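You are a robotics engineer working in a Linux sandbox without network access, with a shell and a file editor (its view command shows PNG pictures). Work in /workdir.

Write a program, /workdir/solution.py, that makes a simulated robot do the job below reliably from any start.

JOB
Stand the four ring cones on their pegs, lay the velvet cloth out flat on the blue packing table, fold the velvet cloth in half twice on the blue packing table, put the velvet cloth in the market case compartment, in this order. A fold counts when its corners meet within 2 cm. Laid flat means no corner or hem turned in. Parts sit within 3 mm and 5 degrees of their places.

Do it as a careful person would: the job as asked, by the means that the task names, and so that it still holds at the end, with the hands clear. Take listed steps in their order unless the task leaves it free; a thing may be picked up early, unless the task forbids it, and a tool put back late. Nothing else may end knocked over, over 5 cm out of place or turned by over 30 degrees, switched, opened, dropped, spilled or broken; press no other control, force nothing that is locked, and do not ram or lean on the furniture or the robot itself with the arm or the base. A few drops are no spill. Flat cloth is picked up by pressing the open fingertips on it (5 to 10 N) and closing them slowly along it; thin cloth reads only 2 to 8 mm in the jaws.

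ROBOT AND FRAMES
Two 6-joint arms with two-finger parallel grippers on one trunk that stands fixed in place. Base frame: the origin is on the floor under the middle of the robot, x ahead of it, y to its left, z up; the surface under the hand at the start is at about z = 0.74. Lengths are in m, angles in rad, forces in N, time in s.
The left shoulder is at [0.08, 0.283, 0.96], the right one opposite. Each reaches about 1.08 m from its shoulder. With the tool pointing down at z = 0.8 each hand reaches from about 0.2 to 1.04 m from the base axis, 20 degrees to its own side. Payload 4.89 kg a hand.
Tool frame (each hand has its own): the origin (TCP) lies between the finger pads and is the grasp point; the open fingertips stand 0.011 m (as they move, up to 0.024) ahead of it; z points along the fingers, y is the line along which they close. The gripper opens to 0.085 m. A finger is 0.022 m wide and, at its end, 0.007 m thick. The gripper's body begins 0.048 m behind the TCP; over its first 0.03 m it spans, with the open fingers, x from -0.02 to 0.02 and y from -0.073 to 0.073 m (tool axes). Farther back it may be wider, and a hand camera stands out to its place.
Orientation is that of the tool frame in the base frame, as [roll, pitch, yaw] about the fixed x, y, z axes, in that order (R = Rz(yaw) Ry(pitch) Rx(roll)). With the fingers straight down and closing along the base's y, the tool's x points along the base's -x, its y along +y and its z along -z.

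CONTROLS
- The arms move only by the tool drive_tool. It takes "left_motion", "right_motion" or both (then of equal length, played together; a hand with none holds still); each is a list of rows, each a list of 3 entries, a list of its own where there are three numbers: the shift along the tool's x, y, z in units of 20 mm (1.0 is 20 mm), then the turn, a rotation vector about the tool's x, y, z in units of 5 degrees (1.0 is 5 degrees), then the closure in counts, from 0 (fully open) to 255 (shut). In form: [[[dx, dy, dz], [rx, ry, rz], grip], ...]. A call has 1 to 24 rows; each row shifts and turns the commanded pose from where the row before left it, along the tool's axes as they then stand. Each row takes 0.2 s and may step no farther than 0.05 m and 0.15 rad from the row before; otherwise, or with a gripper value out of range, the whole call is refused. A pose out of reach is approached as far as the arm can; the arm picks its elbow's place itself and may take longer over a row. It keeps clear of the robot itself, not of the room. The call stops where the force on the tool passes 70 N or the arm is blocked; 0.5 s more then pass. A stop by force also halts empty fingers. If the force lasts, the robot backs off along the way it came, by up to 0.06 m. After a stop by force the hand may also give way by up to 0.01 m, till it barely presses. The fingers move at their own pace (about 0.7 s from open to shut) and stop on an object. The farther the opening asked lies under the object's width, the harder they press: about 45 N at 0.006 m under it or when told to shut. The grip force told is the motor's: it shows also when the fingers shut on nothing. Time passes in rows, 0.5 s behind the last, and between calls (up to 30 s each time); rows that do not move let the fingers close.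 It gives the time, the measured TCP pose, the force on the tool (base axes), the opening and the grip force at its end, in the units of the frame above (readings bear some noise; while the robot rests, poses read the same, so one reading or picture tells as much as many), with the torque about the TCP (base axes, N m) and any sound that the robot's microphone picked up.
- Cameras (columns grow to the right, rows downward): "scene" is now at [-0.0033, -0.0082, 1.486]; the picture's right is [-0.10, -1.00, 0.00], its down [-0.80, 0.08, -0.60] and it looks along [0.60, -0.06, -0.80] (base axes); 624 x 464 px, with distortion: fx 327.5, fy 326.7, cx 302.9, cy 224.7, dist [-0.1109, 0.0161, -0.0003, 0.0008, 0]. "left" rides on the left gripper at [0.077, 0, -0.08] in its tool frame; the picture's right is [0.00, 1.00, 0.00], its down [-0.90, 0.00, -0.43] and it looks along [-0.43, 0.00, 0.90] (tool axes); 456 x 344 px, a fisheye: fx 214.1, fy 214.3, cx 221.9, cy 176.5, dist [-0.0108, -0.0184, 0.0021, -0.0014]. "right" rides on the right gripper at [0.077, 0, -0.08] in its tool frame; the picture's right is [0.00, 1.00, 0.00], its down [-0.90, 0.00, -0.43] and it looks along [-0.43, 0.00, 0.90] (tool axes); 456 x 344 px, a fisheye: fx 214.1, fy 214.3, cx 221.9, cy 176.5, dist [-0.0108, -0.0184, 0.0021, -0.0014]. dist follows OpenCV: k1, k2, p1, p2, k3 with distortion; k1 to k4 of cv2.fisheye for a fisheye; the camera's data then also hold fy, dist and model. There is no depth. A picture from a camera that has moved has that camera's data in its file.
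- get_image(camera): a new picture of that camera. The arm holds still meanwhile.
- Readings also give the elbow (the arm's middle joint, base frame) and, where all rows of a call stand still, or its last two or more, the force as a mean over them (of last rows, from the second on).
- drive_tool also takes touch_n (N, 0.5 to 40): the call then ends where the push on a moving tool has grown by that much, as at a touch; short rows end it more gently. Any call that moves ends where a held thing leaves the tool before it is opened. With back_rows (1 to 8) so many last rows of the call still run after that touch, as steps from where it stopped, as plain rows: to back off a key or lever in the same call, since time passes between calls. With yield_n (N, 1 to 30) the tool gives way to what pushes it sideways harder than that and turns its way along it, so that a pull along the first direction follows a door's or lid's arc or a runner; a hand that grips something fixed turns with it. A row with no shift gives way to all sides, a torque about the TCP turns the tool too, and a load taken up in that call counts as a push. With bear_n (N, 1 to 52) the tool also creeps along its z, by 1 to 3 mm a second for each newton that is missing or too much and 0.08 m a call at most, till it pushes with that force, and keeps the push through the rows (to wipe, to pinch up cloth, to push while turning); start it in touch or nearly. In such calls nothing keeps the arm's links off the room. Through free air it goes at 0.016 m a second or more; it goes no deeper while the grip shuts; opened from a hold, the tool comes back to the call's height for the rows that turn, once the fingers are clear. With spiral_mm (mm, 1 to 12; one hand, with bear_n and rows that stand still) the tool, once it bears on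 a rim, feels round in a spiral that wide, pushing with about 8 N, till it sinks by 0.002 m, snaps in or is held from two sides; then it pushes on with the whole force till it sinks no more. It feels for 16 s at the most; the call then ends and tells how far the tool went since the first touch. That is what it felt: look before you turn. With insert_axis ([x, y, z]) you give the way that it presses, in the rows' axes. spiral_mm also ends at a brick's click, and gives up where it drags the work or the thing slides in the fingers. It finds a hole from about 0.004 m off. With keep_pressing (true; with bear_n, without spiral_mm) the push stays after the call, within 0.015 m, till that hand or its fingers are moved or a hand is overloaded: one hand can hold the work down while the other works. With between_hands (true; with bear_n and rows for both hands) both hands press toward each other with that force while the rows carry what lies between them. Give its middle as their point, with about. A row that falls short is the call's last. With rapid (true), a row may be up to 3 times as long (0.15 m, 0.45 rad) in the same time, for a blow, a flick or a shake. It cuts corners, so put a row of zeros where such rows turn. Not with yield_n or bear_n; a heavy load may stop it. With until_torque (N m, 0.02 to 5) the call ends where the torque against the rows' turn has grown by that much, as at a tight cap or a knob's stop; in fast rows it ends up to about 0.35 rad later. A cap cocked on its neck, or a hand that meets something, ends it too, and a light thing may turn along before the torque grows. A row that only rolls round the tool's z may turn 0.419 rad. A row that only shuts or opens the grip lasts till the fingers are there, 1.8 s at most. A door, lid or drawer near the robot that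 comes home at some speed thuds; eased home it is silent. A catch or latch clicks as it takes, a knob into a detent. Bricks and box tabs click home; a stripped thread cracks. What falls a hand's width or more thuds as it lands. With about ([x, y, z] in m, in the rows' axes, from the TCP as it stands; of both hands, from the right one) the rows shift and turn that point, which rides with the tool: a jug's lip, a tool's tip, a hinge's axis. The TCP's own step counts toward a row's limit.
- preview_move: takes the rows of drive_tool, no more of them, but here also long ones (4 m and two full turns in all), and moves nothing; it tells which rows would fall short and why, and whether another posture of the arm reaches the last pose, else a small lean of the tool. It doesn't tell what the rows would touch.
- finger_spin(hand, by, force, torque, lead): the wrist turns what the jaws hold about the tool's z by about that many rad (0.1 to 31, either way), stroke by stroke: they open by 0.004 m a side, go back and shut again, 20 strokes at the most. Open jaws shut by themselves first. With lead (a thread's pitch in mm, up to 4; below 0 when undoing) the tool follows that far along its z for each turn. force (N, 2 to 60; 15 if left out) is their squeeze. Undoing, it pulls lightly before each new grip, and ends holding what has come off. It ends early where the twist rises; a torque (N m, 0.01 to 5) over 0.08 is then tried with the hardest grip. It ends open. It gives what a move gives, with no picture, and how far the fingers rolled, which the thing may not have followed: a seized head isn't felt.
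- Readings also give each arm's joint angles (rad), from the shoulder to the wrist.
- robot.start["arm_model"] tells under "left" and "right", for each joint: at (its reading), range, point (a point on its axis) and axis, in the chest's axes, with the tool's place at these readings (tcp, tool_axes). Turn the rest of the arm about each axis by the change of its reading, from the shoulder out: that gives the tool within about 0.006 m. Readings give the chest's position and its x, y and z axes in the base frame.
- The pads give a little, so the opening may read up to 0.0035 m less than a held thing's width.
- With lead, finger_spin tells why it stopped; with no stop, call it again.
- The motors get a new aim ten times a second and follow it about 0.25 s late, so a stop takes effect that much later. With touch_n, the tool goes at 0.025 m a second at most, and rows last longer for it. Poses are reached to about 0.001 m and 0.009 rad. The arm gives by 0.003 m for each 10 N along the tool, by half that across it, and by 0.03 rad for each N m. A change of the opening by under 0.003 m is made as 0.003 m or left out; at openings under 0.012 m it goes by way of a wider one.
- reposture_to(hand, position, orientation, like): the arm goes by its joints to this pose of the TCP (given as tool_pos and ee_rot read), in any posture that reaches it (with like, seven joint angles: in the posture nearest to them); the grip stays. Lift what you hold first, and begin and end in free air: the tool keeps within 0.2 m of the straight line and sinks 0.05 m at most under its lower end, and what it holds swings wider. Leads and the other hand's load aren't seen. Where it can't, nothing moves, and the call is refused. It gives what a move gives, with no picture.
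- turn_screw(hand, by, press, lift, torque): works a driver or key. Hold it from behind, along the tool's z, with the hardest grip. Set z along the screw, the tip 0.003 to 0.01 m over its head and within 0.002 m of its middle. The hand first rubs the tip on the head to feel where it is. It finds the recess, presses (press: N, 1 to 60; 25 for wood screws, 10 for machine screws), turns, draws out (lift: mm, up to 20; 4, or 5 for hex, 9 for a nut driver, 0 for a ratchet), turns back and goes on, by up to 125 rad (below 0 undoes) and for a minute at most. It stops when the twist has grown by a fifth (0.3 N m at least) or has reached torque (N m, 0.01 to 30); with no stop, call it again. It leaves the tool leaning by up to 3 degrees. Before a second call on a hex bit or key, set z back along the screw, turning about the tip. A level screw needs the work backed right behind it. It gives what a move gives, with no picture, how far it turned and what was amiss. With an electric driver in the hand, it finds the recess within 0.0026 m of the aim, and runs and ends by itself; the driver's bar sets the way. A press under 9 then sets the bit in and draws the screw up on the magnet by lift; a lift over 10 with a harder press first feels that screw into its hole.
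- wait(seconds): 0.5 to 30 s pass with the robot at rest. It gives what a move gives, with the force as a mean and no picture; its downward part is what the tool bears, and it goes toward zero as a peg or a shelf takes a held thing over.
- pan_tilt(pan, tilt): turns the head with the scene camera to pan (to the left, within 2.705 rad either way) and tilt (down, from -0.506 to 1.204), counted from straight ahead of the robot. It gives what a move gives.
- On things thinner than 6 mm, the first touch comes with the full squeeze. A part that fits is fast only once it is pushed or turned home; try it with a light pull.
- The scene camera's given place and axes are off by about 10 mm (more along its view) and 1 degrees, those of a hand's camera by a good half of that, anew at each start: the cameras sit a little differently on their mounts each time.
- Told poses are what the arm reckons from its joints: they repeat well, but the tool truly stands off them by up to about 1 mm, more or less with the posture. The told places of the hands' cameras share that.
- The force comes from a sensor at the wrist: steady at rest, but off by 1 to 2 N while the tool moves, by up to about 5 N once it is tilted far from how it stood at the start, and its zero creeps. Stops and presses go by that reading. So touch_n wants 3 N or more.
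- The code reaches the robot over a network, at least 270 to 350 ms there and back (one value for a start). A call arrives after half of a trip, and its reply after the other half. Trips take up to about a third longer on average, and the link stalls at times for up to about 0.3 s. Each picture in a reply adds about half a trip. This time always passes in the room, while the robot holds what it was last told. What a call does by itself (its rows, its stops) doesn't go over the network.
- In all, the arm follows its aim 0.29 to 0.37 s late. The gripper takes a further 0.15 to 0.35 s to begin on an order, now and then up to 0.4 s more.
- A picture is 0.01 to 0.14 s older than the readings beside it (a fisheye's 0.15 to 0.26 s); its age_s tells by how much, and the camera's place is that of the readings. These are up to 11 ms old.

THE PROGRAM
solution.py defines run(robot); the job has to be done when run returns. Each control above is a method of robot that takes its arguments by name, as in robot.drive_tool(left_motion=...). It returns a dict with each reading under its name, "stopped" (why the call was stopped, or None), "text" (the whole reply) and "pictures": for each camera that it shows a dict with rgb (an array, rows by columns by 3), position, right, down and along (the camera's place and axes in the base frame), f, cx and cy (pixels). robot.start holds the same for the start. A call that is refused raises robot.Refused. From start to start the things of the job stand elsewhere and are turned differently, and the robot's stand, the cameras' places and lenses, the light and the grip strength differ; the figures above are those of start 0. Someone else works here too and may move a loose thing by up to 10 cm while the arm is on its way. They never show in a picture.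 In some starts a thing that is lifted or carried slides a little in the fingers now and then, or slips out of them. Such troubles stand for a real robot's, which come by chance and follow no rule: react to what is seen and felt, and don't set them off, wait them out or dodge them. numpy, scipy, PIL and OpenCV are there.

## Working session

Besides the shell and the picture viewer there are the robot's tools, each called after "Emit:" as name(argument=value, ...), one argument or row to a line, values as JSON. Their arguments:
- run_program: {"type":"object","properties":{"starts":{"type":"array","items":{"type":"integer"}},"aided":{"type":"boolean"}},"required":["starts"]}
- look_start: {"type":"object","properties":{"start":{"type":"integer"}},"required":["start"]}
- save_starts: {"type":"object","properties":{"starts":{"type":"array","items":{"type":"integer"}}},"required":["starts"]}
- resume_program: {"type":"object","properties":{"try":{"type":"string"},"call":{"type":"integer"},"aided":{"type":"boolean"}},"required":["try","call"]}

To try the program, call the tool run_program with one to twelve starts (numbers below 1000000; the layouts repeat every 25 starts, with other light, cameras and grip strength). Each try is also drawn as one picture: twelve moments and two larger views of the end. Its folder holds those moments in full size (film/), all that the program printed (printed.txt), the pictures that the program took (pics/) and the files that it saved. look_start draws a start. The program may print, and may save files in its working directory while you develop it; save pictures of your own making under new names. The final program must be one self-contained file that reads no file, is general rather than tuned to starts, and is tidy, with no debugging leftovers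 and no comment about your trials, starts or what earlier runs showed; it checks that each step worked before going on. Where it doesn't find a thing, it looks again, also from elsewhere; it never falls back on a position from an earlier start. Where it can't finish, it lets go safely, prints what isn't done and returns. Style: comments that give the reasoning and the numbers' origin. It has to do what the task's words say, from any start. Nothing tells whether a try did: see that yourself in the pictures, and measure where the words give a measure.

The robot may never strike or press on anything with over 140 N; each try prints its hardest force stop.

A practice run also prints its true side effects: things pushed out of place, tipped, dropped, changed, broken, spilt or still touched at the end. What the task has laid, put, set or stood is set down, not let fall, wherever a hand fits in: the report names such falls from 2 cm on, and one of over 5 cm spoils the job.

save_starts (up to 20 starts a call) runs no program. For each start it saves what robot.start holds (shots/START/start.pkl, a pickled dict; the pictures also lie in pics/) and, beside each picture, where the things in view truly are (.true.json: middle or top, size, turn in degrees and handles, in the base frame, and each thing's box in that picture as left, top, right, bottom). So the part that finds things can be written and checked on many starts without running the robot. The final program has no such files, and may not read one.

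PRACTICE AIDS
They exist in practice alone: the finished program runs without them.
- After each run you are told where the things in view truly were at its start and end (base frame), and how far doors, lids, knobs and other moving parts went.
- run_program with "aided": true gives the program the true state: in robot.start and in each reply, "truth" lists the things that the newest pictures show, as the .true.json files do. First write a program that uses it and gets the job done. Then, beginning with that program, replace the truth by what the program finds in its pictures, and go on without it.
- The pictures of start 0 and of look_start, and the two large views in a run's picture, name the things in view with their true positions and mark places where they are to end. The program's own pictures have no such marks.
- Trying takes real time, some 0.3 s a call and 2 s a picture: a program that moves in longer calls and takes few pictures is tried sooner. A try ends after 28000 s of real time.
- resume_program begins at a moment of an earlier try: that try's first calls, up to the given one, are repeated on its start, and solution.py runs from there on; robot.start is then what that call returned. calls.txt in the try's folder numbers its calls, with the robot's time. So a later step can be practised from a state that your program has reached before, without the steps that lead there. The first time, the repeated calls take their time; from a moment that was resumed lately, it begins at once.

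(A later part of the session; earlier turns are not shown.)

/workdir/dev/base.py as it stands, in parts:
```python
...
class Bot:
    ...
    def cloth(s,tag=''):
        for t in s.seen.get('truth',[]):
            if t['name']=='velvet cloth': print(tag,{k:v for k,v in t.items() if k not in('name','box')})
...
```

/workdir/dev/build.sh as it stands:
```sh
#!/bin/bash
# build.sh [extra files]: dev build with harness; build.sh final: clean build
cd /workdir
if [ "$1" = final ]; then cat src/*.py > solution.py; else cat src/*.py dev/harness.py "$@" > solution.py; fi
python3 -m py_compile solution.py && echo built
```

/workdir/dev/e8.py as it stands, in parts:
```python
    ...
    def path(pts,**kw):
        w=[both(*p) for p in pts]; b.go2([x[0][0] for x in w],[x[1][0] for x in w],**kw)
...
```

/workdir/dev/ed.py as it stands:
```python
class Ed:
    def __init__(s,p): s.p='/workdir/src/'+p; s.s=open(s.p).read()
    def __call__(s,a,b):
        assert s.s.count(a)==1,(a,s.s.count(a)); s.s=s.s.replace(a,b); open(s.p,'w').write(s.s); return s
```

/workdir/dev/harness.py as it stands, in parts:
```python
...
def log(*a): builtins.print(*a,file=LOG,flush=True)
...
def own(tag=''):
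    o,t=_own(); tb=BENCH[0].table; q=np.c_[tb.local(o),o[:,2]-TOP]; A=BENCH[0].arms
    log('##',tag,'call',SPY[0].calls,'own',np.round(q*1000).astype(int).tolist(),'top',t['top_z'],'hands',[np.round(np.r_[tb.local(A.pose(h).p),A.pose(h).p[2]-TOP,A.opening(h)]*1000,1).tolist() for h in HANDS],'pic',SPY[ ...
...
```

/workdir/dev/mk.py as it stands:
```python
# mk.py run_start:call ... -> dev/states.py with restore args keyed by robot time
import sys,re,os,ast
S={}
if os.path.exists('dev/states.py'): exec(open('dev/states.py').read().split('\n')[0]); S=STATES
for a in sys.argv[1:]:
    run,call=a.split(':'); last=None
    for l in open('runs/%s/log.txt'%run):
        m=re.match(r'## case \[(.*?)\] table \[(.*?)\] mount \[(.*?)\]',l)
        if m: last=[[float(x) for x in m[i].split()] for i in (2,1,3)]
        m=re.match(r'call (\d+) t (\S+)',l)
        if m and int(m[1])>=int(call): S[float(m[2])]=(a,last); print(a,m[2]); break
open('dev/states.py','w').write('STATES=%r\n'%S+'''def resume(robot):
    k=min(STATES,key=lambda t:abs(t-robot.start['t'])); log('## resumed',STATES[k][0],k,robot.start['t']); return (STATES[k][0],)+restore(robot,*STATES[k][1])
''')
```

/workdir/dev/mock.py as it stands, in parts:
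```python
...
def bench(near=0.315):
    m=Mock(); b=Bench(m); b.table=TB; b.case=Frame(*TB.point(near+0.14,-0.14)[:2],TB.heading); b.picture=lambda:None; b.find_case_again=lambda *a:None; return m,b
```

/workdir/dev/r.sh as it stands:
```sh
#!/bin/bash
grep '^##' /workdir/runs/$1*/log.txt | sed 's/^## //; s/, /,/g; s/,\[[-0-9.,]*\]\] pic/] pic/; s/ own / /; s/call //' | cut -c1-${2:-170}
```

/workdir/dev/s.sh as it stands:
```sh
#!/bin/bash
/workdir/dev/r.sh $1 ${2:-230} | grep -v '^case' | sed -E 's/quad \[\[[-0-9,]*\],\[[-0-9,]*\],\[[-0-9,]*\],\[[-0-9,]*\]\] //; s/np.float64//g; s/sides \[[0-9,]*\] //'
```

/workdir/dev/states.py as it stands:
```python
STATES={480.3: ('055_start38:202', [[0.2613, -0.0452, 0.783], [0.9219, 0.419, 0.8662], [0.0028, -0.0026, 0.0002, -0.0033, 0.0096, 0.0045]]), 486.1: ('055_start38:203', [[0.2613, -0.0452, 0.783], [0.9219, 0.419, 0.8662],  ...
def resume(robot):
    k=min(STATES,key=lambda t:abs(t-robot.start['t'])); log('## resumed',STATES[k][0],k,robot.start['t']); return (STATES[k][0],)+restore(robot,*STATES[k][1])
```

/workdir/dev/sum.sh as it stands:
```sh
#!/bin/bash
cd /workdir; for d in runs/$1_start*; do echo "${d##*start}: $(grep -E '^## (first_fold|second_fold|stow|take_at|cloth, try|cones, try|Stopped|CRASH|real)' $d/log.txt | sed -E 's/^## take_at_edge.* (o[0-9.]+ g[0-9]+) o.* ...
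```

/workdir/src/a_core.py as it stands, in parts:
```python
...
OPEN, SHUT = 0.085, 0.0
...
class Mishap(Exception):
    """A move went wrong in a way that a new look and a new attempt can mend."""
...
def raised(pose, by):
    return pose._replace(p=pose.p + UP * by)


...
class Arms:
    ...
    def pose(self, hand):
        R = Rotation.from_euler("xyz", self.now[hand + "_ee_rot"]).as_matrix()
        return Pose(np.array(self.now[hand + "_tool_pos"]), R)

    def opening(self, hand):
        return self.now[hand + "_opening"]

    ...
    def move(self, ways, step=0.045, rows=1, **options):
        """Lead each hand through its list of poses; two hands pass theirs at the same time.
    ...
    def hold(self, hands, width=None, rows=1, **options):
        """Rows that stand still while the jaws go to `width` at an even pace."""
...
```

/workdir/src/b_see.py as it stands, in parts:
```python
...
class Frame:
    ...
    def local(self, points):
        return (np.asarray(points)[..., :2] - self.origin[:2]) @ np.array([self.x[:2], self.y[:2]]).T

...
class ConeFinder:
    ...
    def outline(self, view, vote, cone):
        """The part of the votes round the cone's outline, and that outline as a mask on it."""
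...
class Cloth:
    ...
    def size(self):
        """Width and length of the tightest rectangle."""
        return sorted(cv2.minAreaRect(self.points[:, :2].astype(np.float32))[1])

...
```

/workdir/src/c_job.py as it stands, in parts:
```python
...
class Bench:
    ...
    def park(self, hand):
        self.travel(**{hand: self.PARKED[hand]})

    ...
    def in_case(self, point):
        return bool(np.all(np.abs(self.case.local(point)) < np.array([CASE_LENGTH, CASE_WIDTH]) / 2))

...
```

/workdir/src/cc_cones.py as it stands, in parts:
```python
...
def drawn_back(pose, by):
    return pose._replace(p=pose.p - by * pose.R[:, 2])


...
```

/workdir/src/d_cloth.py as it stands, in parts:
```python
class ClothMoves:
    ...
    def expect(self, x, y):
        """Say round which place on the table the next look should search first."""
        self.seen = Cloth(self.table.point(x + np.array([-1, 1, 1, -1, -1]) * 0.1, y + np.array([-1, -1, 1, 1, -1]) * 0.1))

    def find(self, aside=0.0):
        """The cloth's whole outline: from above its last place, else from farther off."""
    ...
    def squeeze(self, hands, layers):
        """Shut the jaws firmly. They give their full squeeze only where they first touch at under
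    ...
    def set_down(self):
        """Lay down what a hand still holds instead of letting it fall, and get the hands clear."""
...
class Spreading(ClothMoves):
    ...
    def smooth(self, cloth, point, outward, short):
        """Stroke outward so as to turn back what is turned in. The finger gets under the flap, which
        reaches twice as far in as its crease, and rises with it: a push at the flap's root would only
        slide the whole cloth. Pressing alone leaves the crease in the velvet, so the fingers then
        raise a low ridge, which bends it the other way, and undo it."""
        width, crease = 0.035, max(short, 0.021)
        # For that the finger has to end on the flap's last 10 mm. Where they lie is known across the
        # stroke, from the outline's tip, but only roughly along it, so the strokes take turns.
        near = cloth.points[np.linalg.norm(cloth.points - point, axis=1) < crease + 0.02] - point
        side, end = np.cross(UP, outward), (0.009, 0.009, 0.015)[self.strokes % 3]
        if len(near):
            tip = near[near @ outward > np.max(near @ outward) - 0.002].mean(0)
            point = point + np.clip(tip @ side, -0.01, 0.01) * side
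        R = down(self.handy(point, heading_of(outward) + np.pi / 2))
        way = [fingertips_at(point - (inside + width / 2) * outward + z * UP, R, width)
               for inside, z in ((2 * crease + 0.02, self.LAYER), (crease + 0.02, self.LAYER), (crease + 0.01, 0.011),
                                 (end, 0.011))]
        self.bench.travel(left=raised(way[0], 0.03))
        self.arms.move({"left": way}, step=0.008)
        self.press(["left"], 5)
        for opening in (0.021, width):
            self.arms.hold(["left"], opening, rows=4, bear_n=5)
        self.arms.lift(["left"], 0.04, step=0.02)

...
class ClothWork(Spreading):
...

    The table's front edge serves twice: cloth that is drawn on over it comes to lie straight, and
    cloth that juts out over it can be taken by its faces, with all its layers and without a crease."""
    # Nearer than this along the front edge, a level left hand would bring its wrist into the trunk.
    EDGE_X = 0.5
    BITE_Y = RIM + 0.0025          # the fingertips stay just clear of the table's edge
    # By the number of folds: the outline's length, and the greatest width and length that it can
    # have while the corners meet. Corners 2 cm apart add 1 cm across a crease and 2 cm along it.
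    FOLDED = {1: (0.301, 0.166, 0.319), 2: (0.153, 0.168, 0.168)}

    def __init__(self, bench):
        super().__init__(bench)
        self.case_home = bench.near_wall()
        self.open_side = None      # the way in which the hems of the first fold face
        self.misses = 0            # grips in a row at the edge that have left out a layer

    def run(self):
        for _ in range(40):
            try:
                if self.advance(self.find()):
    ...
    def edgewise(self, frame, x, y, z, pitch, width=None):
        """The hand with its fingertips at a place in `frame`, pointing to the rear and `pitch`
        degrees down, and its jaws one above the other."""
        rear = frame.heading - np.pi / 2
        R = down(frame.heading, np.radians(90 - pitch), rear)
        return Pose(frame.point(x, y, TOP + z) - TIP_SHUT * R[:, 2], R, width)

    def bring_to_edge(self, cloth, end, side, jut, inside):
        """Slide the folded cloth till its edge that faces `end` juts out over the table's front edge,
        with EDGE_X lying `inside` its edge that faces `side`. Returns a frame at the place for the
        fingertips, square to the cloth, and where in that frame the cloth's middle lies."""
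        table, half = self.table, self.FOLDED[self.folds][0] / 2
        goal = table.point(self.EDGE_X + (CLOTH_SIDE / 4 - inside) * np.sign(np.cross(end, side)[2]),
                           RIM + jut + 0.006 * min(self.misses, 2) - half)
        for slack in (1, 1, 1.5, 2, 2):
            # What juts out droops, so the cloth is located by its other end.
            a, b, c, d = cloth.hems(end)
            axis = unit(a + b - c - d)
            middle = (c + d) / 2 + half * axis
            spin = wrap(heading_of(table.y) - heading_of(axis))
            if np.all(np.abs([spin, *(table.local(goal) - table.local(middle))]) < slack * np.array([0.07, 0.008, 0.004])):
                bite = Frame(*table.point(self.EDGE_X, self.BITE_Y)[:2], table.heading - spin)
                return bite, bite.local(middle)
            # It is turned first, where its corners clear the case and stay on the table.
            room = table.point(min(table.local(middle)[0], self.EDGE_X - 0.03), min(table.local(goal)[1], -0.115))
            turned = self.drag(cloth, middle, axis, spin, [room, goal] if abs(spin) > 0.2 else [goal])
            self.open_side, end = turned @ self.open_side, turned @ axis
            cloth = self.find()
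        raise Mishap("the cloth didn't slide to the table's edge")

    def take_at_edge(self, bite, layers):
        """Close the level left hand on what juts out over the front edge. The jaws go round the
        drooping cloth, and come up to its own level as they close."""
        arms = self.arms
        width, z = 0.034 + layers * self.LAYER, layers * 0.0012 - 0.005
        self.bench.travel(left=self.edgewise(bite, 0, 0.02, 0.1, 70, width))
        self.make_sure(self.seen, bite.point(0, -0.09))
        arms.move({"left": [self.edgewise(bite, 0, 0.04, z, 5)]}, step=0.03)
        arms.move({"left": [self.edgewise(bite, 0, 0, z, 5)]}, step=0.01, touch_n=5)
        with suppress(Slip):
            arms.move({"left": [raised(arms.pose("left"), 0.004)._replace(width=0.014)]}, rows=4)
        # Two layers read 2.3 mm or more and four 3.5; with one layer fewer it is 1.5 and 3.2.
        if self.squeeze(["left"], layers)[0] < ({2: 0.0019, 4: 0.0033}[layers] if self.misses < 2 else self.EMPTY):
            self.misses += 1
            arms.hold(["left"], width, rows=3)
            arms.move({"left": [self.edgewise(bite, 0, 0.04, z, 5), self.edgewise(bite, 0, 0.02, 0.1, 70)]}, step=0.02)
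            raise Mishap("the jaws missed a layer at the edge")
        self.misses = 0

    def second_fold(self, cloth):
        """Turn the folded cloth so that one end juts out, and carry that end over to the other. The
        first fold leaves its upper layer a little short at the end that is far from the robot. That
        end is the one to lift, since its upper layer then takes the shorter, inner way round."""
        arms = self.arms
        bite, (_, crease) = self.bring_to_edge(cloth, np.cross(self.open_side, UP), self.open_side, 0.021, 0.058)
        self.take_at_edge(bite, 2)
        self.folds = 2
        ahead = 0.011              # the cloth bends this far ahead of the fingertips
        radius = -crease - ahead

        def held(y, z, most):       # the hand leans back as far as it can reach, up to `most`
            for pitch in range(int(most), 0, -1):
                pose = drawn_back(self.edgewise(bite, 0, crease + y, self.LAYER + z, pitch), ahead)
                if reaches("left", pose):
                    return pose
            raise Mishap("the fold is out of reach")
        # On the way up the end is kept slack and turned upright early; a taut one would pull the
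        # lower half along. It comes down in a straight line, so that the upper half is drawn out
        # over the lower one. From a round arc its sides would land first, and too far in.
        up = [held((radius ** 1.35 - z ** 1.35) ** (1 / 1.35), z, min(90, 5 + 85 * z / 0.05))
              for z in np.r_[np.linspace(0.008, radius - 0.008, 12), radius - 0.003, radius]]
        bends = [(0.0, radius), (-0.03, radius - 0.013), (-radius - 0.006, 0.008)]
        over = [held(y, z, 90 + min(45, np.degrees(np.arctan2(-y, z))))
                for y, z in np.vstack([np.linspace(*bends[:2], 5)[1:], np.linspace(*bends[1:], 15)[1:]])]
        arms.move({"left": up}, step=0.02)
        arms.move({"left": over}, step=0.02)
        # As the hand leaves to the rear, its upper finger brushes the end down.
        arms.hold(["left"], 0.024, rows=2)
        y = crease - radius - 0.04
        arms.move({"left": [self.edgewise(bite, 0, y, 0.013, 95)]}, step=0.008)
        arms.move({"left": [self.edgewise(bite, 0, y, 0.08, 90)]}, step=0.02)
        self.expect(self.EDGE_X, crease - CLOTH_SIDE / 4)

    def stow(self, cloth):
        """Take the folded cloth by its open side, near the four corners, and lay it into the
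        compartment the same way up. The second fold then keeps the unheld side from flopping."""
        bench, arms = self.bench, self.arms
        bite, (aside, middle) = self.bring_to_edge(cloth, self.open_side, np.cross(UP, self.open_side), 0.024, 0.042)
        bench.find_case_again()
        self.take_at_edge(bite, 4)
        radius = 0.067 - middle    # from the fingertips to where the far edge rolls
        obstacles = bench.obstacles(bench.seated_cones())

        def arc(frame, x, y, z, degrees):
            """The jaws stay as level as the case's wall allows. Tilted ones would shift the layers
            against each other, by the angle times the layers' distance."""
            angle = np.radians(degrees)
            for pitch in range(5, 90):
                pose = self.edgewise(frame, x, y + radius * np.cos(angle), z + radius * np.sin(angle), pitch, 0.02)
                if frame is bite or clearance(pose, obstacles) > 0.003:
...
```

```bash
cd /workdir; cat > /tmp/e.py <<'E'
import sys; sys.path.insert(0,'dev')
from ed import Ed
e=Ed('d_cloth.py')
e("(0.009, 0.009, 0.015)[self.strokes % 3]","(0.011, 0.009, 0.015)[self.strokes % 3]")
e('''        # Two layers read 2.3 mm or more and four 3.5; with one layer fewer it is 1.5 and 3.2.
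        if self.squeeze(["left"], layers)[0] < ({2: 0.0019, 4: 0.0033}[layers] if self.misses < 2 else self.EMPTY):
            self.misses += 1
            arms.hold(["left"], width, rows=3)
            arms.move({"left": [self.edgewise(bite, 0, 0.04, z, 5), self.edgewise(bite, 0, 0.02, 0.1, 70)]}, step=0.02)
            raise Mishap("the jaws missed a layer at the edge")
        self.misses = 0
''','''        if self.squeeze(["left"], layers)[0] < self.LEAST_OPENING[layers]:
            self.leave_edge(bite, "the jaws missed a layer at the edge")

    def leave_edge(self, bite, why):
        """Give up a grip that lacks a layer. The next one bites deeper; if the third fails too, that
        layer isn't where the fold should have left it, and the cloth has to be spread anew."""
        here = self.arms.pose("left")
        with suppress(Slip):
            self.arms.hold(["left"], 0.04, rows=3)
        self.arms.move({"left": [drawn_back(here, 0.04), self.edgewise(bite, 0, 0.02, 0.1, 70)]}, step=0.02)
        self.misses = (self.misses + 1) % 3
        self.folds *= self.misses > 0
        raise Mishap(why)
''')
e("RIM + jut + 0.006 * min(self.misses, 2) - half)","RIM + jut + 0.006 * self.misses - half)")
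e('''    FOLDED = {1: (0.301, 0.166, 0.319), 2: (0.153, 0.168, 0.168)}
''','''    FOLDED = {1: (0.301, 0.166, 0.319), 2: (0.153, 0.168, 0.168)}
    # Two layers read 2.2 mm or more in the jaws and four 3.5; with one fewer it is 1.5 and 3.2.
    LEAST_OPENING = {2: 0.0021, 4: 0.0034}
''')
e('''        self.take_at_edge(bite, 2)
        self.folds = 2
''','''        self.take_at_edge(bite, 2)
''')
e('''        arms.move({"left": up}, step=0.02)
        arms.move({"left": over}, step=0.02)
''','''        passed = [raised(arms.pose("left"), 0.002)]
        for way in (up, over):
            arms.move({"left": way}, step=0.02)
            passed += way
            if arms.opening("left") < self.LEAST_OPENING[2]:
                arms.move({"left": passed[::-1]}, step=0.02)
                self.leave_edge(bite, "a layer slid from the jaws")
        self.folds, self.misses = 2, 0
''')
e('''        self.take_at_edge(bite, 4)
''','''        self.take_at_edge(bite, 4)
        self.misses = 0
''')
E
python3 /tmp/e.py; python3 dev/mk.py 045_start9:190; cat > dev/x17.py <<'E'
def dev_run(robot):
    tag,b,A,w=resume(robot); T=b.table
    w.folds=1; w.open_side=-T.x; w.expect(0.51,-0.12); b.park('right')
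    old=A.opening; n=[0]
    def fake(hand):
        if w.folds==1 and not n[0] and A.width['left']==SHUT and T.local(A.pose('left').p)[1]<-0.2: n[0]=1; own('forced'); return 0.0015
        return old(hand)
    A.opening=fake
    try: w.second_fold(w.find())
    except Mishap as m: log('##',m); w.set_down()
    w.second_fold(w.find()); w.stow(w.find()); w.find()
E
dev/build.sh dev/states.py dev/x17.py
```

```text
045_start9:190 464.0
built
```

Emit:
resume_program(
  try="045_start9",
  call=190,
  aided=true,
)

```text
start 9: the program ran to its end; ended at 659 s after 73 calls; force stops 0; side effects: none; picture: runs/059_start9/film.png
truly, at the start (base frame, m): market case middle [0.61, 0.112, 0.756], turned -140.0 degrees; ring cone middle [0.88, 0.115, 0.786], turned 136.0 degrees; ring cone middle [0.836, 0.069, 0.786], turned 136.0 degrees; ring cone middle [0.791, 0.023, 0.786], turned 136.0 degrees; ring cone middle [0.747, -0.023, 0.786], turned 136.0 degrees; velvet cloth middle [0.949, 0.301, 0.755], its own corners [[0.97, 0.364, 0.741], [0.883, 0.323, 0.741], [0.879, 0.163, 0.741], [1.029, 0.34, 0.741]], 35% lying open; blue packing table top [0.902, 0.23, 0.74], turned 135.0 degrees; market case compartment top [0.58, 0.087, 0.746], turned -140.0 degrees; grey cone board middle [0.814, 0.046, 0.743], turned -134.0 degrees
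truly, at the end (base frame, m): market case middle [0.92, 0.417, 0.756], turned -141.0 degrees; ring cone middle [0.946, 0.539, 0.786], turned 176.0 degrees; ring cone middle [0.979, 0.499, 0.786], turned 136.0 degrees; ring cone middle [1.012, 0.459, 0.786], turned 135.0 degrees; ring cone middle [1.045, 0.418, 0.786], turned 136.0 degrees; velvet cloth middle [0.886, 0.393, 0.752], its own corners [[0.793, 0.416, 0.756], [0.795, 0.423, 0.747], [0.793, 0.421, 0.748], [0.793, 0.419, 0.749]], 25% lying open; blue packing table top [0.902, 0.23, 0.74], turned 135.0 degrees; market case compartment top [0.889, 0.392, 0.746], turned -141.0 degrees
```

```bash
cd /workdir; dev/s.sh 059_start9 200 | cut -c1-150
```

```text
resumed 045_start9:190 464.0 464.0
find 3 [[441,27,-4],[435,-263,2],[435,-268,6],[441,24,9]] open 0.52 top 0.749 miss 0.151 area 0.0413 pic 0 box [150.0,283.0]
bring_to_edge 3 [[441,27,-4],[435,-263,2],[435,-268,6],[441,24,9]] open 0.52 top 0.749 
middle [  14.1 -132.8]
take_at_edge 10 [[443,29,-3],[435,-263,2],[435,-268,6],[441,24,9]] open 0.52 top 0.749 o2.5 g44 o85.3 g0
forced 12 [[438,-261,32],[435,-263,2],[435,-268,6],[441,-267,8]] top 0.777 hands [[494.4,-263.6,41.9,2.5]] pic 2
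a layer slid from the jaws
find 21 [[446,30,-4],[435,-263,2],[435,-268,6],[442,22,12]] open 0.52 top 0.752 miss 0.150 area 0.0413 pic 2 box [150.0,286.0]
drag 27 [[446,34,-7],[439,-258,2],[439,-262,6],[444,30,11]] open 0.52 top 0.751 
find 29 [[446,34,-7],[439,-258,2],[439,-262,6],[444,30,11]] open 0.52 top 0.751 miss 0.149 area 0.0403 pic 4 box [151.0,277.0]
bring_to_edge 29 [[446,34,-7],[439,-258,2],[439,-262,6],[444,30,11]] open 0.52 top 0.751 
middle [  16.4 -126.7]
take_at_edge 36 [[446,37,-3],[439,-258,2],[439,-262,6],[444,29,12]] open 0.53 top 0.752 o2.5 g44 o85.3 g0
second_fold 41 [[443,-265,11],[439,-258,1],[439,-262,2],[441,-263,4]] open 0.26 top 0.761 GAP3d 13 level 8
find 43 [[443,-265,11],[439,-258,1],[439,-262,2],[441,-263,4]] open 0.26 top 0.761 miss 0.210 area 0.0215 pic 6 box [150.0,15
drag 50 [[461,27,9],[468,29,-3],[463,29,-2],[463,28,1]] open 0.27 top 0.761 
find 53 [[461,27,9],[468,29,-3],[463,29,-2],[463,28,1]] open 0.27 top 0.761 miss 0.224 area 0.0188 pic 8 box [135.0,149.0] GAP3d 14
bring_to_edge 53 [[461,27,9],[468,29,-3],[463,29,-2],[463,28,1]] open 0.27 top 0.761 
middle [ 32.4 -53.7]
take_at_edge 64 [[460,27,5],[467,30,1],[463,29,1],[461,29,3]] open 0.27 top 0.762 o4.0 g44 o85.3 g0
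stow 71 [[705,-49,16],[711,-45,7],[709,-45,8],[707,-47,9]] open 0.25 top 0.776 GAP3d 12 level 7
find 73 [[705,-49,16],[711,-45,7],[709,-45,8],[707,-47,9]] open 0.25 top 0.776 miss 0.211 area 0.0207 pic 12 box [149.0,151.0] 
real 558 t 658.6
```

```bash
cd /workdir
cat > /tmp/e.py <<'E'
import sys; sys.path.insert(0,'dev')
from ed import Ed
e=Ed('d_cloth.py')
e('''        self.take_at_edge(bite, 2)
''','''        self.take_at_edge(bite, 2)
        self.folds = 2
''')
e("        self.folds, self.misses = 2, 0\n","        self.misses = 0\n")
e('''    FOLDED = {1: (0.301, 0.166, 0.319), 2: (0.153, 0.168, 0.168)}''','''    FOLDED = {1: (0.301, 0.166, 0.319), 2: (0.153, 0.161, 0.161)}''')
e('''        (width, length), (_, widest, longest) = cloth.size(), self.FOLDED[self.folds]
''','''        # In the case, shade and the rounder lie of its creases add up to 7 mm to the outline.
        width, length = np.array(cloth.size()) - 0.007 * self.bench.in_case(cloth.middle)
        _, widest, longest = self.FOLDED[self.folds]
''')
E
python3 /tmp/e.py; dev/build.sh; grep -hE '^## find.*GAP3d' runs/05[35]*/log.txt | sed -E 's/.*box (\[.*\]) GAP3d ([0-9]+).*/\1 \2/' | awk -F'[][, ]+' '{print $3, $2, $4}' | sort -n | tail -12 | tr '\n' ';'
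```

```text
built
156.0 148.0 12;156.0 149.0 11;156.0 149.0 15;156.0 150.0 13;156.0 152.0 13;158.0 130.0 27;158.0 153.0 13;158.0 156.0 25;160.0 154.0 27;160.0 155.0 26;163.0 160.0 30;164.0 160.0 30;
```

Emit:
run_program(
  starts=[51,55,57,58,61,62,64,65,68,70,71,72],
  aided=true,
)

```text
start 51: the program ran to its end; ended at 628 s after 261 calls; force stops 0; side effects: none; picture: runs/060_start51/film.png
truly, at the start (base frame, m): market case middle [0.65, 0.161, 0.756], turned -139.0 degrees; ring cone middle [0.883, 0.089, 0.786], turned 148.0 degrees; ring cone middle [0.848, 0.034, 0.786], turned 148.0 degrees; ring cone middle [0.814, -0.02, 0.786], turned 148.0 degrees; ring cone middle [0.78, -0.074, 0.786], turned 148.0 degrees; velvet cloth middle [0.949, 0.301, 0.755], its own corners [[0.97, 0.364, 0.741], [0.883, 0.323, 0.741], [0.879, 0.163, 0.741], [1.029, 0.34, 0.741]], 35% lying open; blue packing table top [0.902, 0.23, 0.74], turned 135.0 degrees; market case compartment top [0.621, 0.135, 0.746], turned -139.0 degrees; grey cone board middle [0.831, 0.007, 0.743], turned -122.0 degrees
truly, at the end (base frame, m): market case middle [0.646, 0.16, 0.756], turned -138.0 degrees; ring cone middle [0.667, 0.283, 0.786], turned 178.0 degrees; ring cone middle [0.701, 0.245, 0.786], turned 138.0 degrees; ring cone middle [0.737, 0.206, 0.786], turned 132.0 degrees; ring cone middle [0.771, 0.168, 0.786], turned 148.0 degrees; velvet cloth middle [0.615, 0.132, 0.752], its own corners [[0.52, 0.15, 0.757], [0.523, 0.158, 0.747], [0.52, 0.157, 0.748], [0.522, 0.152, 0.75]], 25% lying open; blue packing table top [0.902, 0.23, 0.74], turned 135.0 degrees; market case compartment top [0.618, 0.133, 0.746], turned -138.0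 degrees; grey cone board middle [0.831, 0.007, 0.743], turned -122.0 degrees
The cones are on their pegs, and the cloth lies folded twice in the compartment.

start 55: the program ran to its end; ended at 671 s after 278 calls; force stops 0; side effects: none; picture: runs/060_start55/film.png
truly, at the start (base frame, m): market case middle [0.671, 0.18, 0.756], turned -135.0 degrees; ring cone middle [0.9, 0.088, 0.786], turned 141.0 degrees; ring cone middle [0.859, 0.038, 0.786], turned 141.0 degrees; ring cone middle [0.819, -0.012, 0.786], turned 141.0 degrees; ring cone middle [0.778, -0.061, 0.786], turned 141.0 degrees; velvet cloth middle [0.949, 0.301, 0.755], its own corners [[0.97, 0.364, 0.741], [0.883, 0.323, 0.741], [0.879, 0.163, 0.741], [1.029, 0.34, 0.741]], 35% lying open; blue packing table top [0.902, 0.23, 0.74], turned 135.0 degrees; market case compartment top [0.643, 0.152, 0.746], turned -135.0 degrees; grey cone board middle [0.839, 0.013, 0.743], turned -129.0 degrees
truly, at the end (base frame, m): market case middle [0.671, 0.186, 0.756], turned -134.0 degrees; ring cone middle [0.684, 0.31, 0.786], turned 172.0 degrees; ring cone middle [0.721, 0.274, 0.786], turned 133.0 degrees; ring cone middle [0.758, 0.238, 0.786], turned 132.0 degrees; ring cone middle [0.795, 0.201, 0.786], turned 142.0 degrees; velvet cloth middle [0.642, 0.161, 0.752], its own corners [[0.548, 0.17, 0.757], [0.543, 0.172, 0.747], [0.542, 0.169, 0.749], [0.55, 0.171, 0.752]], 26% lying open; blue packing table top [0.902, 0.23, 0.74], turned 135.0 degrees; market case compartment top [0.644, 0.158, 0.746], turned -134.0 degrees; grey cone board middle [0.839, 0.013, 0.743], turned -129.0 degrees
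The cones are on their pegs, and the cloth lies folded twice in the compartment.

start 57: the program ran to its end; ended at 626 s after 266 calls; force stops 0; side effects: none; picture: runs/060_start57/film.png
truly, at the start (base frame, m): market case middle [0.637, 0.131, 0.756], turned -139.0 degrees; ring cone middle [0.871, 0.097, 0.786], turned 143.0 degrees; ring cone middle [0.832, 0.045, 0.786], turned 143.0 degrees; ring cone middle [0.794, -0.006, 0.786], turned 143.0 degrees; ring cone middle [0.755, -0.057, 0.786], turned 143.0 degrees; velvet cloth middle [0.949, 0.301, 0.755], its own corners [[0.97, 0.364, 0.741], [0.883, 0.323, 0.741], [0.879, 0.163, 0.741], [1.029, 0.34, 0.741]], 35% lying open; blue packing table top [0.902, 0.23, 0.74], turned 135.0 degrees; market case compartment top [0.608, 0.106, 0.746], turned -139.0 degrees; grey cone board middle [0.813, 0.02, 0.743], turned -127.0 degrees
truly, at the end (base frame, m): market case middle [0.632, 0.136, 0.756], turned -137.0 degrees; ring cone middle [0.652, 0.26, 0.786], turned 174.0 degrees; ring cone middle [0.687, 0.222, 0.786], turned 134.0 degrees; ring cone middle [0.722, 0.184, 0.786], turned 133.0 degrees; ring cone middle [0.757, 0.145, 0.786], turned 143.0 degrees; velvet cloth middle [0.602, 0.109, 0.752], its own corners [[0.508, 0.129, 0.755], [0.506, 0.131, 0.747], [0.503, 0.129, 0.748], [0.51, 0.13, 0.75]], 25% lying open; blue packing table top [0.902, 0.23, 0.74], turned 135.0 degrees; market case compartment top [0.604, 0.11, 0.746], turned -137.0 degrees; grey cone board middle [0.813, 0.02, 0.743], turned -127.0 degrees
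The cones are on their pegs, and the cloth lies folded twice in the compartment.

start 58: the program ran to its end; ended at 638 s after 273 calls; force stops 0; side effects: none; picture: runs/060_start58/film.png
truly, at the start (base frame, m): market case middle [0.643, 0.166, 0.756], turned -137.0 degrees; ring cone middle [0.87, 0.102, 0.786], turned 153.0 degrees; ring cone middle [0.84, 0.045, 0.786], turned 153.0 degrees; ring cone middle [0.811, -0.012, 0.786], turned 153.0 degrees; ring cone middle [0.782, -0.069, 0.786], turned 153.0 degrees; velvet cloth middle [0.949, 0.301, 0.755], its own corners [[0.97, 0.364, 0.741], [0.883, 0.323, 0.741], [0.879, 0.163, 0.741], [1.029, 0.34, 0.741]], 35% lying open; blue packing table top [0.902, 0.23, 0.74], turned 135.0 degrees; market case compartment top [0.614, 0.14, 0.746], turned -137.0 degrees; grey cone board middle [0.826, 0.017, 0.743], turned -117.0 degrees
truly, at the end (base frame, m): market case middle [0.639, 0.171, 0.756], turned -135.0 degrees; ring cone middle [0.652, 0.296, 0.786], turned 175.0 degrees; ring cone middle [0.689, 0.26, 0.786], turned 135.0 degrees; ring cone middle [0.727, 0.223, 0.786], turned 135.0 degrees; ring cone middle [0.764, 0.187, 0.786], turned 155.0 degrees; velvet cloth middle [0.611, 0.144, 0.752], its own corners [[0.516, 0.152, 0.753], [0.513, 0.158, 0.747], [0.511, 0.157, 0.748], [0.517, 0.153, 0.751]], 25% lying open; blue packing table top [0.902, 0.23, 0.74], turned 135.0 degrees; market case compartment top [0.612, 0.144, 0.746], turned -135.0 degrees; grey cone board middle [0.826, 0.017, 0.743], turned -117.0 degrees
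The cones are on their pegs, and the cloth lies folded twice in the compartment.

start 61: the program ran to its end; ended at 816 s after 332 calls; force stops 0; side effects: none; picture: runs/060_start61/film.png
truly, at the start (base frame, m): market case middle [0.651, 0.178, 0.756], turned -135.0 degrees; ring cone middle [0.86, 0.099, 0.786], turned 150.0 degrees; ring cone middle [0.828, 0.043, 0.786], turned 150.0 degrees; ring cone middle [0.796, -0.012, 0.786], turned 150.0 degrees; ring cone middle [0.763, -0.067, 0.786], turned 150.0 degrees; velvet cloth middle [0.949, 0.301, 0.755], its own corners [[0.97, 0.364, 0.741], [0.883, 0.323, 0.741], [0.879, 0.163, 0.741], [1.029, 0.34, 0.741]], 35% lying open; blue packing table top [0.902, 0.23, 0.74], turned 135.0 degrees; market case compartment top [0.624, 0.151, 0.746], turned -135.0 degrees; grey cone board middle [0.812, 0.016, 0.743], turned -120.0 degrees
truly, at the end (base frame, m): market case middle [0.649, 0.179, 0.756], turned -134.0 degrees; ring cone middle [0.661, 0.304, 0.786], turned 173.0 degrees; ring cone middle [0.698, 0.268, 0.786], turned 130.0 degrees; ring cone middle [0.735, 0.232, 0.786], turned 140.0 degrees; ring cone middle [0.773, 0.196, 0.786], turned 150.0 degrees; velvet cloth middle [0.619, 0.151, 0.752], its own corners [[0.525, 0.159, 0.759], [0.523, 0.167, 0.747], [0.52, 0.164, 0.747], [0.527, 0.162, 0.754]], 25% lying open; blue packing table top [0.902, 0.23, 0.74], turned 135.0 degrees; market case compartment top [0.622, 0.151, 0.746], turned -134.0 degrees; grey cone board middle [0.812, 0.016, 0.743], turned -120.0 degrees
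cloth, trying again: a hand has no cloth, or too much of it
cloth, trying again: a hand has no cloth, or too much of it
The cones are on their pegs, and the cloth lies folded twice in the compartment.

start 62: the program ran to its end; ended at 621 s after 267 calls; force stops 0; side effects: none; picture: runs/060_start62/film.png
truly, at the start (base frame, m): market case middle [0.628, 0.128, 0.756], turned -134.0 degrees; ring cone middle [0.841, 0.082, 0.786], turned 159.0 degrees; ring cone middle [0.818, 0.023, 0.786], turned 159.0 degrees; ring cone middle [0.796, -0.037, 0.786], turned 159.0 degrees; ring cone middle [0.773, -0.097, 0.786], turned 159.0 degrees; velvet cloth middle [0.949, 0.301, 0.755], its own corners [[0.97, 0.364, 0.741], [0.883, 0.323, 0.741], [0.879, 0.163, 0.741], [1.029, 0.34, 0.741]], 35% lying open; blue packing table top [0.902, 0.23, 0.74], turned 135.0 degrees; market case compartment top [0.602, 0.1, 0.746], turned -134.0 degrees; grey cone board middle [0.807, -0.007, 0.743], turned -111.0 degrees
truly, at the end (base frame, m): market case middle [0.622, 0.137, 0.756], turned -131.0 degrees; ring cone middle [0.628, 0.263, 0.786], turned -169.0 degrees; ring cone middle [0.667, 0.228, 0.786], turned 131.0 degrees; ring cone middle [0.706, 0.195, 0.786], turned 140.0 degrees; ring cone middle [0.746, 0.16, 0.786], turned 171.0 degrees; velvet cloth middle [0.593, 0.11, 0.752], its own corners [[0.498, 0.115, 0.756], [0.496, 0.12, 0.747], [0.493, 0.119, 0.748], [0.498, 0.117, 0.75]], 25% lying open; blue packing table top [0.902, 0.23, 0.74], turned 135.0 degrees; market case compartment top [0.597, 0.108, 0.746], turned -131.0 degrees; grey cone board middle [0.807, -0.007, 0.743], turned -111.0 degrees
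The cones are on their pegs, and the cloth lies folded twice in the compartment.

start 64: the program ran to its end; ended at 665 s after 278 calls; force stops 0; side effects: none; picture: runs/060_start64/film.png
truly, at the start (base frame, m): market case middle [0.647, 0.14, 0.756], turned -130.0 degrees; ring cone middle [0.842, 0.095, 0.786], turned 144.0 degrees; ring cone middle [0.804, 0.043, 0.786], turned 144.0 degrees; ring cone middle [0.766, -0.008, 0.786], turned 144.0 degrees; ring cone middle [0.728, -0.06, 0.786], turned 144.0 degrees; velvet cloth middle [0.949, 0.301, 0.755], its own corners [[0.97, 0.364, 0.741], [0.883, 0.323, 0.741], [0.879, 0.163, 0.741], [1.029, 0.34, 0.741]], 35% lying open; blue packing table top [0.902, 0.23, 0.74], turned 135.0 degrees; market case compartment top [0.622, 0.11, 0.746], turned -130.0 degrees; grey cone board middle [0.785, 0.018, 0.743], turned -126.0 degrees
truly, at the end (base frame, m): market case middle [0.644, 0.141, 0.756], turned -131.0 degrees; ring cone middle [0.648, 0.266, 0.786], turned -176.0 degrees; ring cone middle [0.688, 0.232, 0.786], turned 143.0 degrees; ring cone middle [0.727, 0.198, 0.786], turned 143.0 degrees; ring cone middle [0.767, 0.165, 0.786], turned 152.0 degrees; velvet cloth middle [0.619, 0.113, 0.752], its own corners [[0.524, 0.116, 0.757], [0.521, 0.12, 0.747], [0.517, 0.117, 0.748], [0.525, 0.119, 0.75]], 26% lying open; blue packing table top [0.902, 0.23, 0.74], turned 135.0 degrees; market case compartment top [0.619, 0.111, 0.746], turned -131.0 degrees; grey cone board middle [0.786, 0.017, 0.743], turned -126.0 degrees
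The cones are on their pegs, and the cloth lies folded twice in the compartment.

start 65: the program ran to its end; ended at 642 s after 275 calls; force stops 0; side effects: none; picture: runs/060_start65/film.png
truly, at the start (base frame, m): market case middle [0.617, 0.128, 0.756], turned -138.0 degrees; ring cone middle [0.822, 0.076, 0.786], turned 161.0 degrees; ring cone middle [0.801, 0.016, 0.786], turned 161.0 degrees; ring cone middle [0.78, -0.045, 0.786], turned 161.0 degrees; ring cone middle [0.759, -0.105, 0.786], turned 161.0 degrees; velvet cloth middle [0.949, 0.301, 0.755], its own corners [[0.97, 0.364, 0.741], [0.883, 0.323, 0.741], [0.879, 0.163, 0.741], [1.029, 0.34, 0.741]], 35% lying open; blue packing table top [0.902, 0.23, 0.74], turned 135.0 degrees; market case compartment top [0.588, 0.102, 0.746], turned -138.0 degrees; grey cone board middle [0.791, -0.015, 0.743], turned -109.0 degrees
truly, at the end (base frame, m): market case middle [0.614, 0.13, 0.756], turned -136.0 degrees; ring cone middle [0.631, 0.254, 0.786], turned 172.0 degrees; ring cone middle [0.667, 0.217, 0.786], turned 132.0 degrees; ring cone middle [0.703, 0.179, 0.786], turned 132.0 degrees; ring cone middle [0.739, 0.141, 0.786], turned 162.0 degrees; velvet cloth middle [0.583, 0.105, 0.751], its own corners [[0.488, 0.12, 0.753], [0.485, 0.122, 0.747], [0.484, 0.119, 0.748], [0.489, 0.12, 0.75]], 26% lying open; blue packing table top [0.902, 0.23, 0.74], turned 135.0 degrees; market case compartment top [0.586, 0.103, 0.746], turned -136.0 degrees; grey cone board middle [0.797, -0.019, 0.743], turned -108.0 degrees
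The cones are on their pegs, and the cloth lies folded twice in the compartment.

start 68: the program ran to its end; ended at 593 s after 258 calls; force stops 0; side effects: none; picture: runs/060_start68/film.png
truly, at the start (base frame, m): market case middle [0.634, 0.156, 0.756], turned -136.0 degrees; ring cone middle [0.892, 0.071, 0.786], turned 136.0 degrees; ring cone middle [0.848, 0.024, 0.786], turned 136.0 degrees; ring cone middle [0.804, -0.022, 0.786], turned 136.0 degrees; ring cone middle [0.76, -0.068, 0.786], turned 136.0 degrees; velvet cloth middle [0.949, 0.301, 0.755], its own corners [[0.97, 0.364, 0.741], [0.883, 0.323, 0.741], [0.879, 0.163, 0.741], [1.029, 0.34, 0.741]], 35% lying open; blue packing table top [0.902, 0.23, 0.74], turned 135.0 degrees; market case compartment top [0.606, 0.129, 0.746], turned -136.0 degrees; grey cone board middle [0.826, 0.001, 0.743], turned -134.0 degrees
truly, at the end (base frame, m): market case middle [0.633, 0.158, 0.756], turned -135.0 degrees; ring cone middle [0.647, 0.282, 0.786], turned 165.0 degrees; ring cone middle [0.684, 0.245, 0.786], turned 136.0 degrees; ring cone middle [0.72, 0.209, 0.786], turned 136.0 degrees; ring cone middle [0.757, 0.172, 0.786], turned 137.0 degrees; velvet cloth middle [0.607, 0.133, 0.751], its own corners [[0.514, 0.144, 0.757], [0.508, 0.145, 0.747], [0.504, 0.143, 0.751], [0.515, 0.145, 0.753]], 26% lying open; blue packing table top [0.902, 0.23, 0.74], turned 135.0 degrees; market case compartment top [0.605, 0.13, 0.746], turned -135.0 degrees; grey cone board middle [0.826, 0.001, 0.743], turned -134.0 degrees
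The cones are on their pegs, and the cloth lies folded twice in the compartment.

start 70: the program ran to its end; ended at 1101 s after 532 calls; force stops 0; side effects: none; picture: runs/060_start70/film.png
truly, at the start (base frame, m): market case middle [0.608, 0.112, 0.756], turned -135.0 degrees; ring cone middle [0.876, 0.095, 0.786], turned 160.0 degrees; ring cone middle [0.854, 0.035, 0.786], turned 160.0 degrees; ring cone middle [0.832, -0.025, 0.786], turned 160.0 degrees; ring cone middle [0.81, -0.085, 0.786], turned 160.0 degrees; velvet cloth middle [0.949, 0.301, 0.755], its own corners [[0.97, 0.364, 0.741], [0.883, 0.323, 0.741], [0.879, 0.163, 0.741], [1.029, 0.34, 0.741]], 35% lying open; blue packing table top [0.902, 0.23, 0.74], turned 135.0 degrees; market case compartment top [0.58, 0.084, 0.746], turned -135.0 degrees
truly, at the end (base frame, m): market case middle [0.607, 0.112, 0.756], turned -135.0 degrees; ring cone middle [0.621, 0.237, 0.786], turned -180.0 degrees; ring cone middle [0.657, 0.201, 0.786], turned 119.0 degrees; ring cone middle [0.866, -0.037, 0.761], turned -96.0 degrees; ring cone middle [0.809, -0.089, 0.786], turned 159.0 degrees; velvet cloth middle [0.949, 0.301, 0.755], its own corners [[0.97, 0.364, 0.741], [0.883, 0.323, 0.741], [0.879, 0.163, 0.741], [1.029, 0.34, 0.741]], 35% lying open; blue packing table top [0.902, 0.23, 0.74], turned 135.0 degrees; market case compartment top [0.58, 0.085, 0.746], turned -135.0 degrees; grey cone board middle [0.843, 0.005, 0.743], turned -110.0 degrees
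cones, trying again: the jaws didn't get round a cone
cones, trying again: the jaws didn't get round a cone
cones, trying again: the jaws didn't get round a cone
cones, trying again: the jaws didn't get round a cone
cones, trying again: the jaws didn't get round a cone
cones, trying again: the jaws didn't get round a cone
cones, trying again: the jaws didn't get round a cone
cones, trying again: the jaws didn't get round a cone
cones, trying again: the jaws didn't get round a cone
cones, trying again: the jaws didn't get round a cone
cones, trying again: the jaws didn't get round a cone
cones, trying again: the jaws didn't get round a cone
cones, trying again: the jaws didn't get round a cone
cones, trying again: the jaws didn't get round a cone
cones, trying again: the jaws didn't get round a cone
cones, trying again: the jaws didn't get round a cone
cones, trying again: the jaws didn't get round a cone
cones, trying again: the jaws didn't get round a cone
cones, trying again: the jaws didn't get round a cone
cones, trying again: the jaws didn't get round a cone
cones, trying again: the jaws didn't get round a cone
CRASH SystemError('dev time cap')

start 71: the program ran to its end; ended at 769 s after 323 calls; force stops 0; side effects: none; picture: runs/060_start71/film.png
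truly, at the start (base frame, m): market case middle [0.664, 0.152, 0.756], turned -135.0 degrees; ring cone middle [0.881, 0.067, 0.786], turned 159.0 degrees; ring cone middle [0.858, 0.007, 0.786], turned 159.0 degrees; ring cone middle [0.835, -0.053, 0.786], turned 159.0 degrees; ring cone middle [0.812, -0.113, 0.786], turned 159.0 degrees; velvet cloth middle [0.949, 0.301, 0.755], its own corners [[0.97, 0.364, 0.741], [0.883, 0.323, 0.741], [0.879, 0.163, 0.741], [1.029, 0.34, 0.741]], 35% lying open; blue packing table top [0.902, 0.23, 0.74], turned 135.0 degrees; market case compartment top [0.636, 0.125, 0.746], turned -135.0 degrees; grey cone board middle [0.846, -0.023, 0.743], turned -111.0 degrees
truly, at the end (base frame, m): market case middle [0.661, 0.154, 0.756], turned -134.0 degrees; ring cone middle [0.673, 0.278, 0.786], turned 170.0 degrees; ring cone middle [0.71, 0.242, 0.786], turned 139.0 degrees; ring cone middle [0.748, 0.206, 0.786], turned 10.0 degrees; ring cone middle [0.785, 0.17, 0.786], turned -71.0 degrees; velvet cloth middle [0.632, 0.129, 0.751], its own corners [[0.537, 0.136, 0.755], [0.534, 0.14, 0.747], [0.53, 0.139, 0.748], [0.537, 0.138, 0.75]], 26% lying open; blue packing table top [0.902, 0.23, 0.74], turned 135.0 degrees; market case compartment top [0.634, 0.126, 0.746], turned -134.0 degrees
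cones, trying again: something slipped from the fingers
The cones are on their pegs, and the cloth lies folded twice in the compartment.

start 72: the program ran to its end; ended at 742 s after 313 calls; force stops 0; side effects: none; picture: runs/060_start72/film.png
truly, at the start (base frame, m): market case middle [0.617, 0.123, 0.756], turned -133.0 degrees; ring cone middle [0.825, 0.072, 0.786], turned 154.0 degrees; ring cone middle [0.797, 0.015, 0.786], turned 154.0 degrees; ring cone middle [0.769, -0.043, 0.786], turned 154.0 degrees; ring cone middle [0.741, -0.1, 0.786], turned 154.0 degrees; velvet cloth middle [0.949, 0.301, 0.755], its own corners [[0.97, 0.364, 0.741], [0.883, 0.323, 0.741], [0.879, 0.163, 0.741], [1.029, 0.34, 0.741]], 35% lying open; blue packing table top [0.902, 0.23, 0.74], turned 135.0 degrees; market case compartment top [0.59, 0.094, 0.746], turned -133.0 degrees; grey cone board middle [0.783, -0.014, 0.743], turned -116.0 degrees
truly, at the end (base frame, m): market case middle [0.613, 0.126, 0.756], turned -131.0 degrees; ring cone middle [0.736, 0.149, 0.786], turned -165.0 degrees; ring cone middle [0.619, 0.251, 0.786], turned -175.0 degrees; ring cone middle [0.658, 0.217, 0.786], turned 134.0 degrees; ring cone middle [0.697, 0.183, 0.786], turned 118.0 degrees; velvet cloth middle [0.585, 0.093, 0.754], its own corners [[0.489, 0.101, 0.754], [0.494, 0.108, 0.747], [0.488, 0.106, 0.748], [0.49, 0.103, 0.75]], 24% lying open; blue packing table top [0.902, 0.23, 0.74], turned 135.0 degrees; market case compartment top [0.588, 0.097, 0.746], turned -131.0 degrees; grey cone board middle [0.783, -0.014, 0.743], turned -116.0 degrees
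cones, trying again: something slipped from the fingers
The cones are on their pegs, and the cloth lies folded twice in the compartment.
```

```bash
cd /workdir; dev/sum.sh 060
```

```text
51: fir@188 [7, 10]|o3 g34|sec@213 20 l8|o4.1 g34|sto@241 13 l9|real 1396 t 627.7|
55: fir@205 [4, 12]|o2.7 g24|sec@230 12 l7|o4.5 g25|sto@258 11 l8|real 1459 t 670.5|
57: fir@193 [4, 11]|o2.4 g25|sec@218 13 l7|o3.9 g26|sto@246 9 l7|real 1373 t 626|
58: fir@197 [3, 9]|o2.7 g23|sec@223 11 l7|o4.3 g23|sto@253 8 l6|real 1403 t 638.2|
61: ! a hand has no cloth, or too much of it|! a hand has no cloth, or too much of it|fir@259 [4, 14]|o2.3 g42|sec@284 16 l7|o3.9 g42|sto@312 15 l8|real 1797 t 816.2|
62: fir@193 [5, 10]|o2.4 g33|sec@217 13 l5|o4 g32|sto@247 10 l6|real 1407 t 620.8|
64: fir@196 [6, 11]|o2.6 g30|sec@221 15 l8|o3.8 g30|sto@249 11 l8|real 1395 t 664.9|
65: fir@196 [4, 8]|o2.5 g35|sec@221 13 l5|o4 g35|sto@251 7 l5|real 1375 t 642.3|
68: fir@185 [8, 10]|o2.5 g43|sec@210 13 l9|o4 g43|sto@238 12 l11|real 1374 t 593|
70: ! the jaws didn't get round a cone|! the jaws didn't get round a cone|! the jaws didn't get round a cone|! the jaws didn't get round a cone|! the jaws didn't get round a cone|! the jaws didn't get round a cone|! the jaws didn't get round a cone|! the jaws didn't get round a cone|! the jaws didn't get round a cone|! the jaws didn't get round a cone|! the jaws didn't get round a cone|! the jaws didn't get round a cone|! the jaws didn't get round a cone|! the jaws didn't get round a cone|! the jaws didn't get round a cone|! the jaws didn't get round a cone|! the jaws didn't get round a cone|! the jaws didn't get round a cone|! the jaws didn't get round a cone|! the jaws didn't get round a cone|! the jaws didn't get round a cone|CRASH Traceback (most recent call last):|real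 1373 t 1100.6|
71: ! something slipped from the fingers|fir@250 [10, 12]|o2.3 g37|sec@275 12 l7|o4 g38|sto@303 11 l9|real 1532 t 768.6|
72: ! something slipped from the fingers|fir@240 [9, 12]|o2.6 g45|sec@265 17 l10|o3.8 g45|sto@293 11 l9|real 1460 t 741.4|
```

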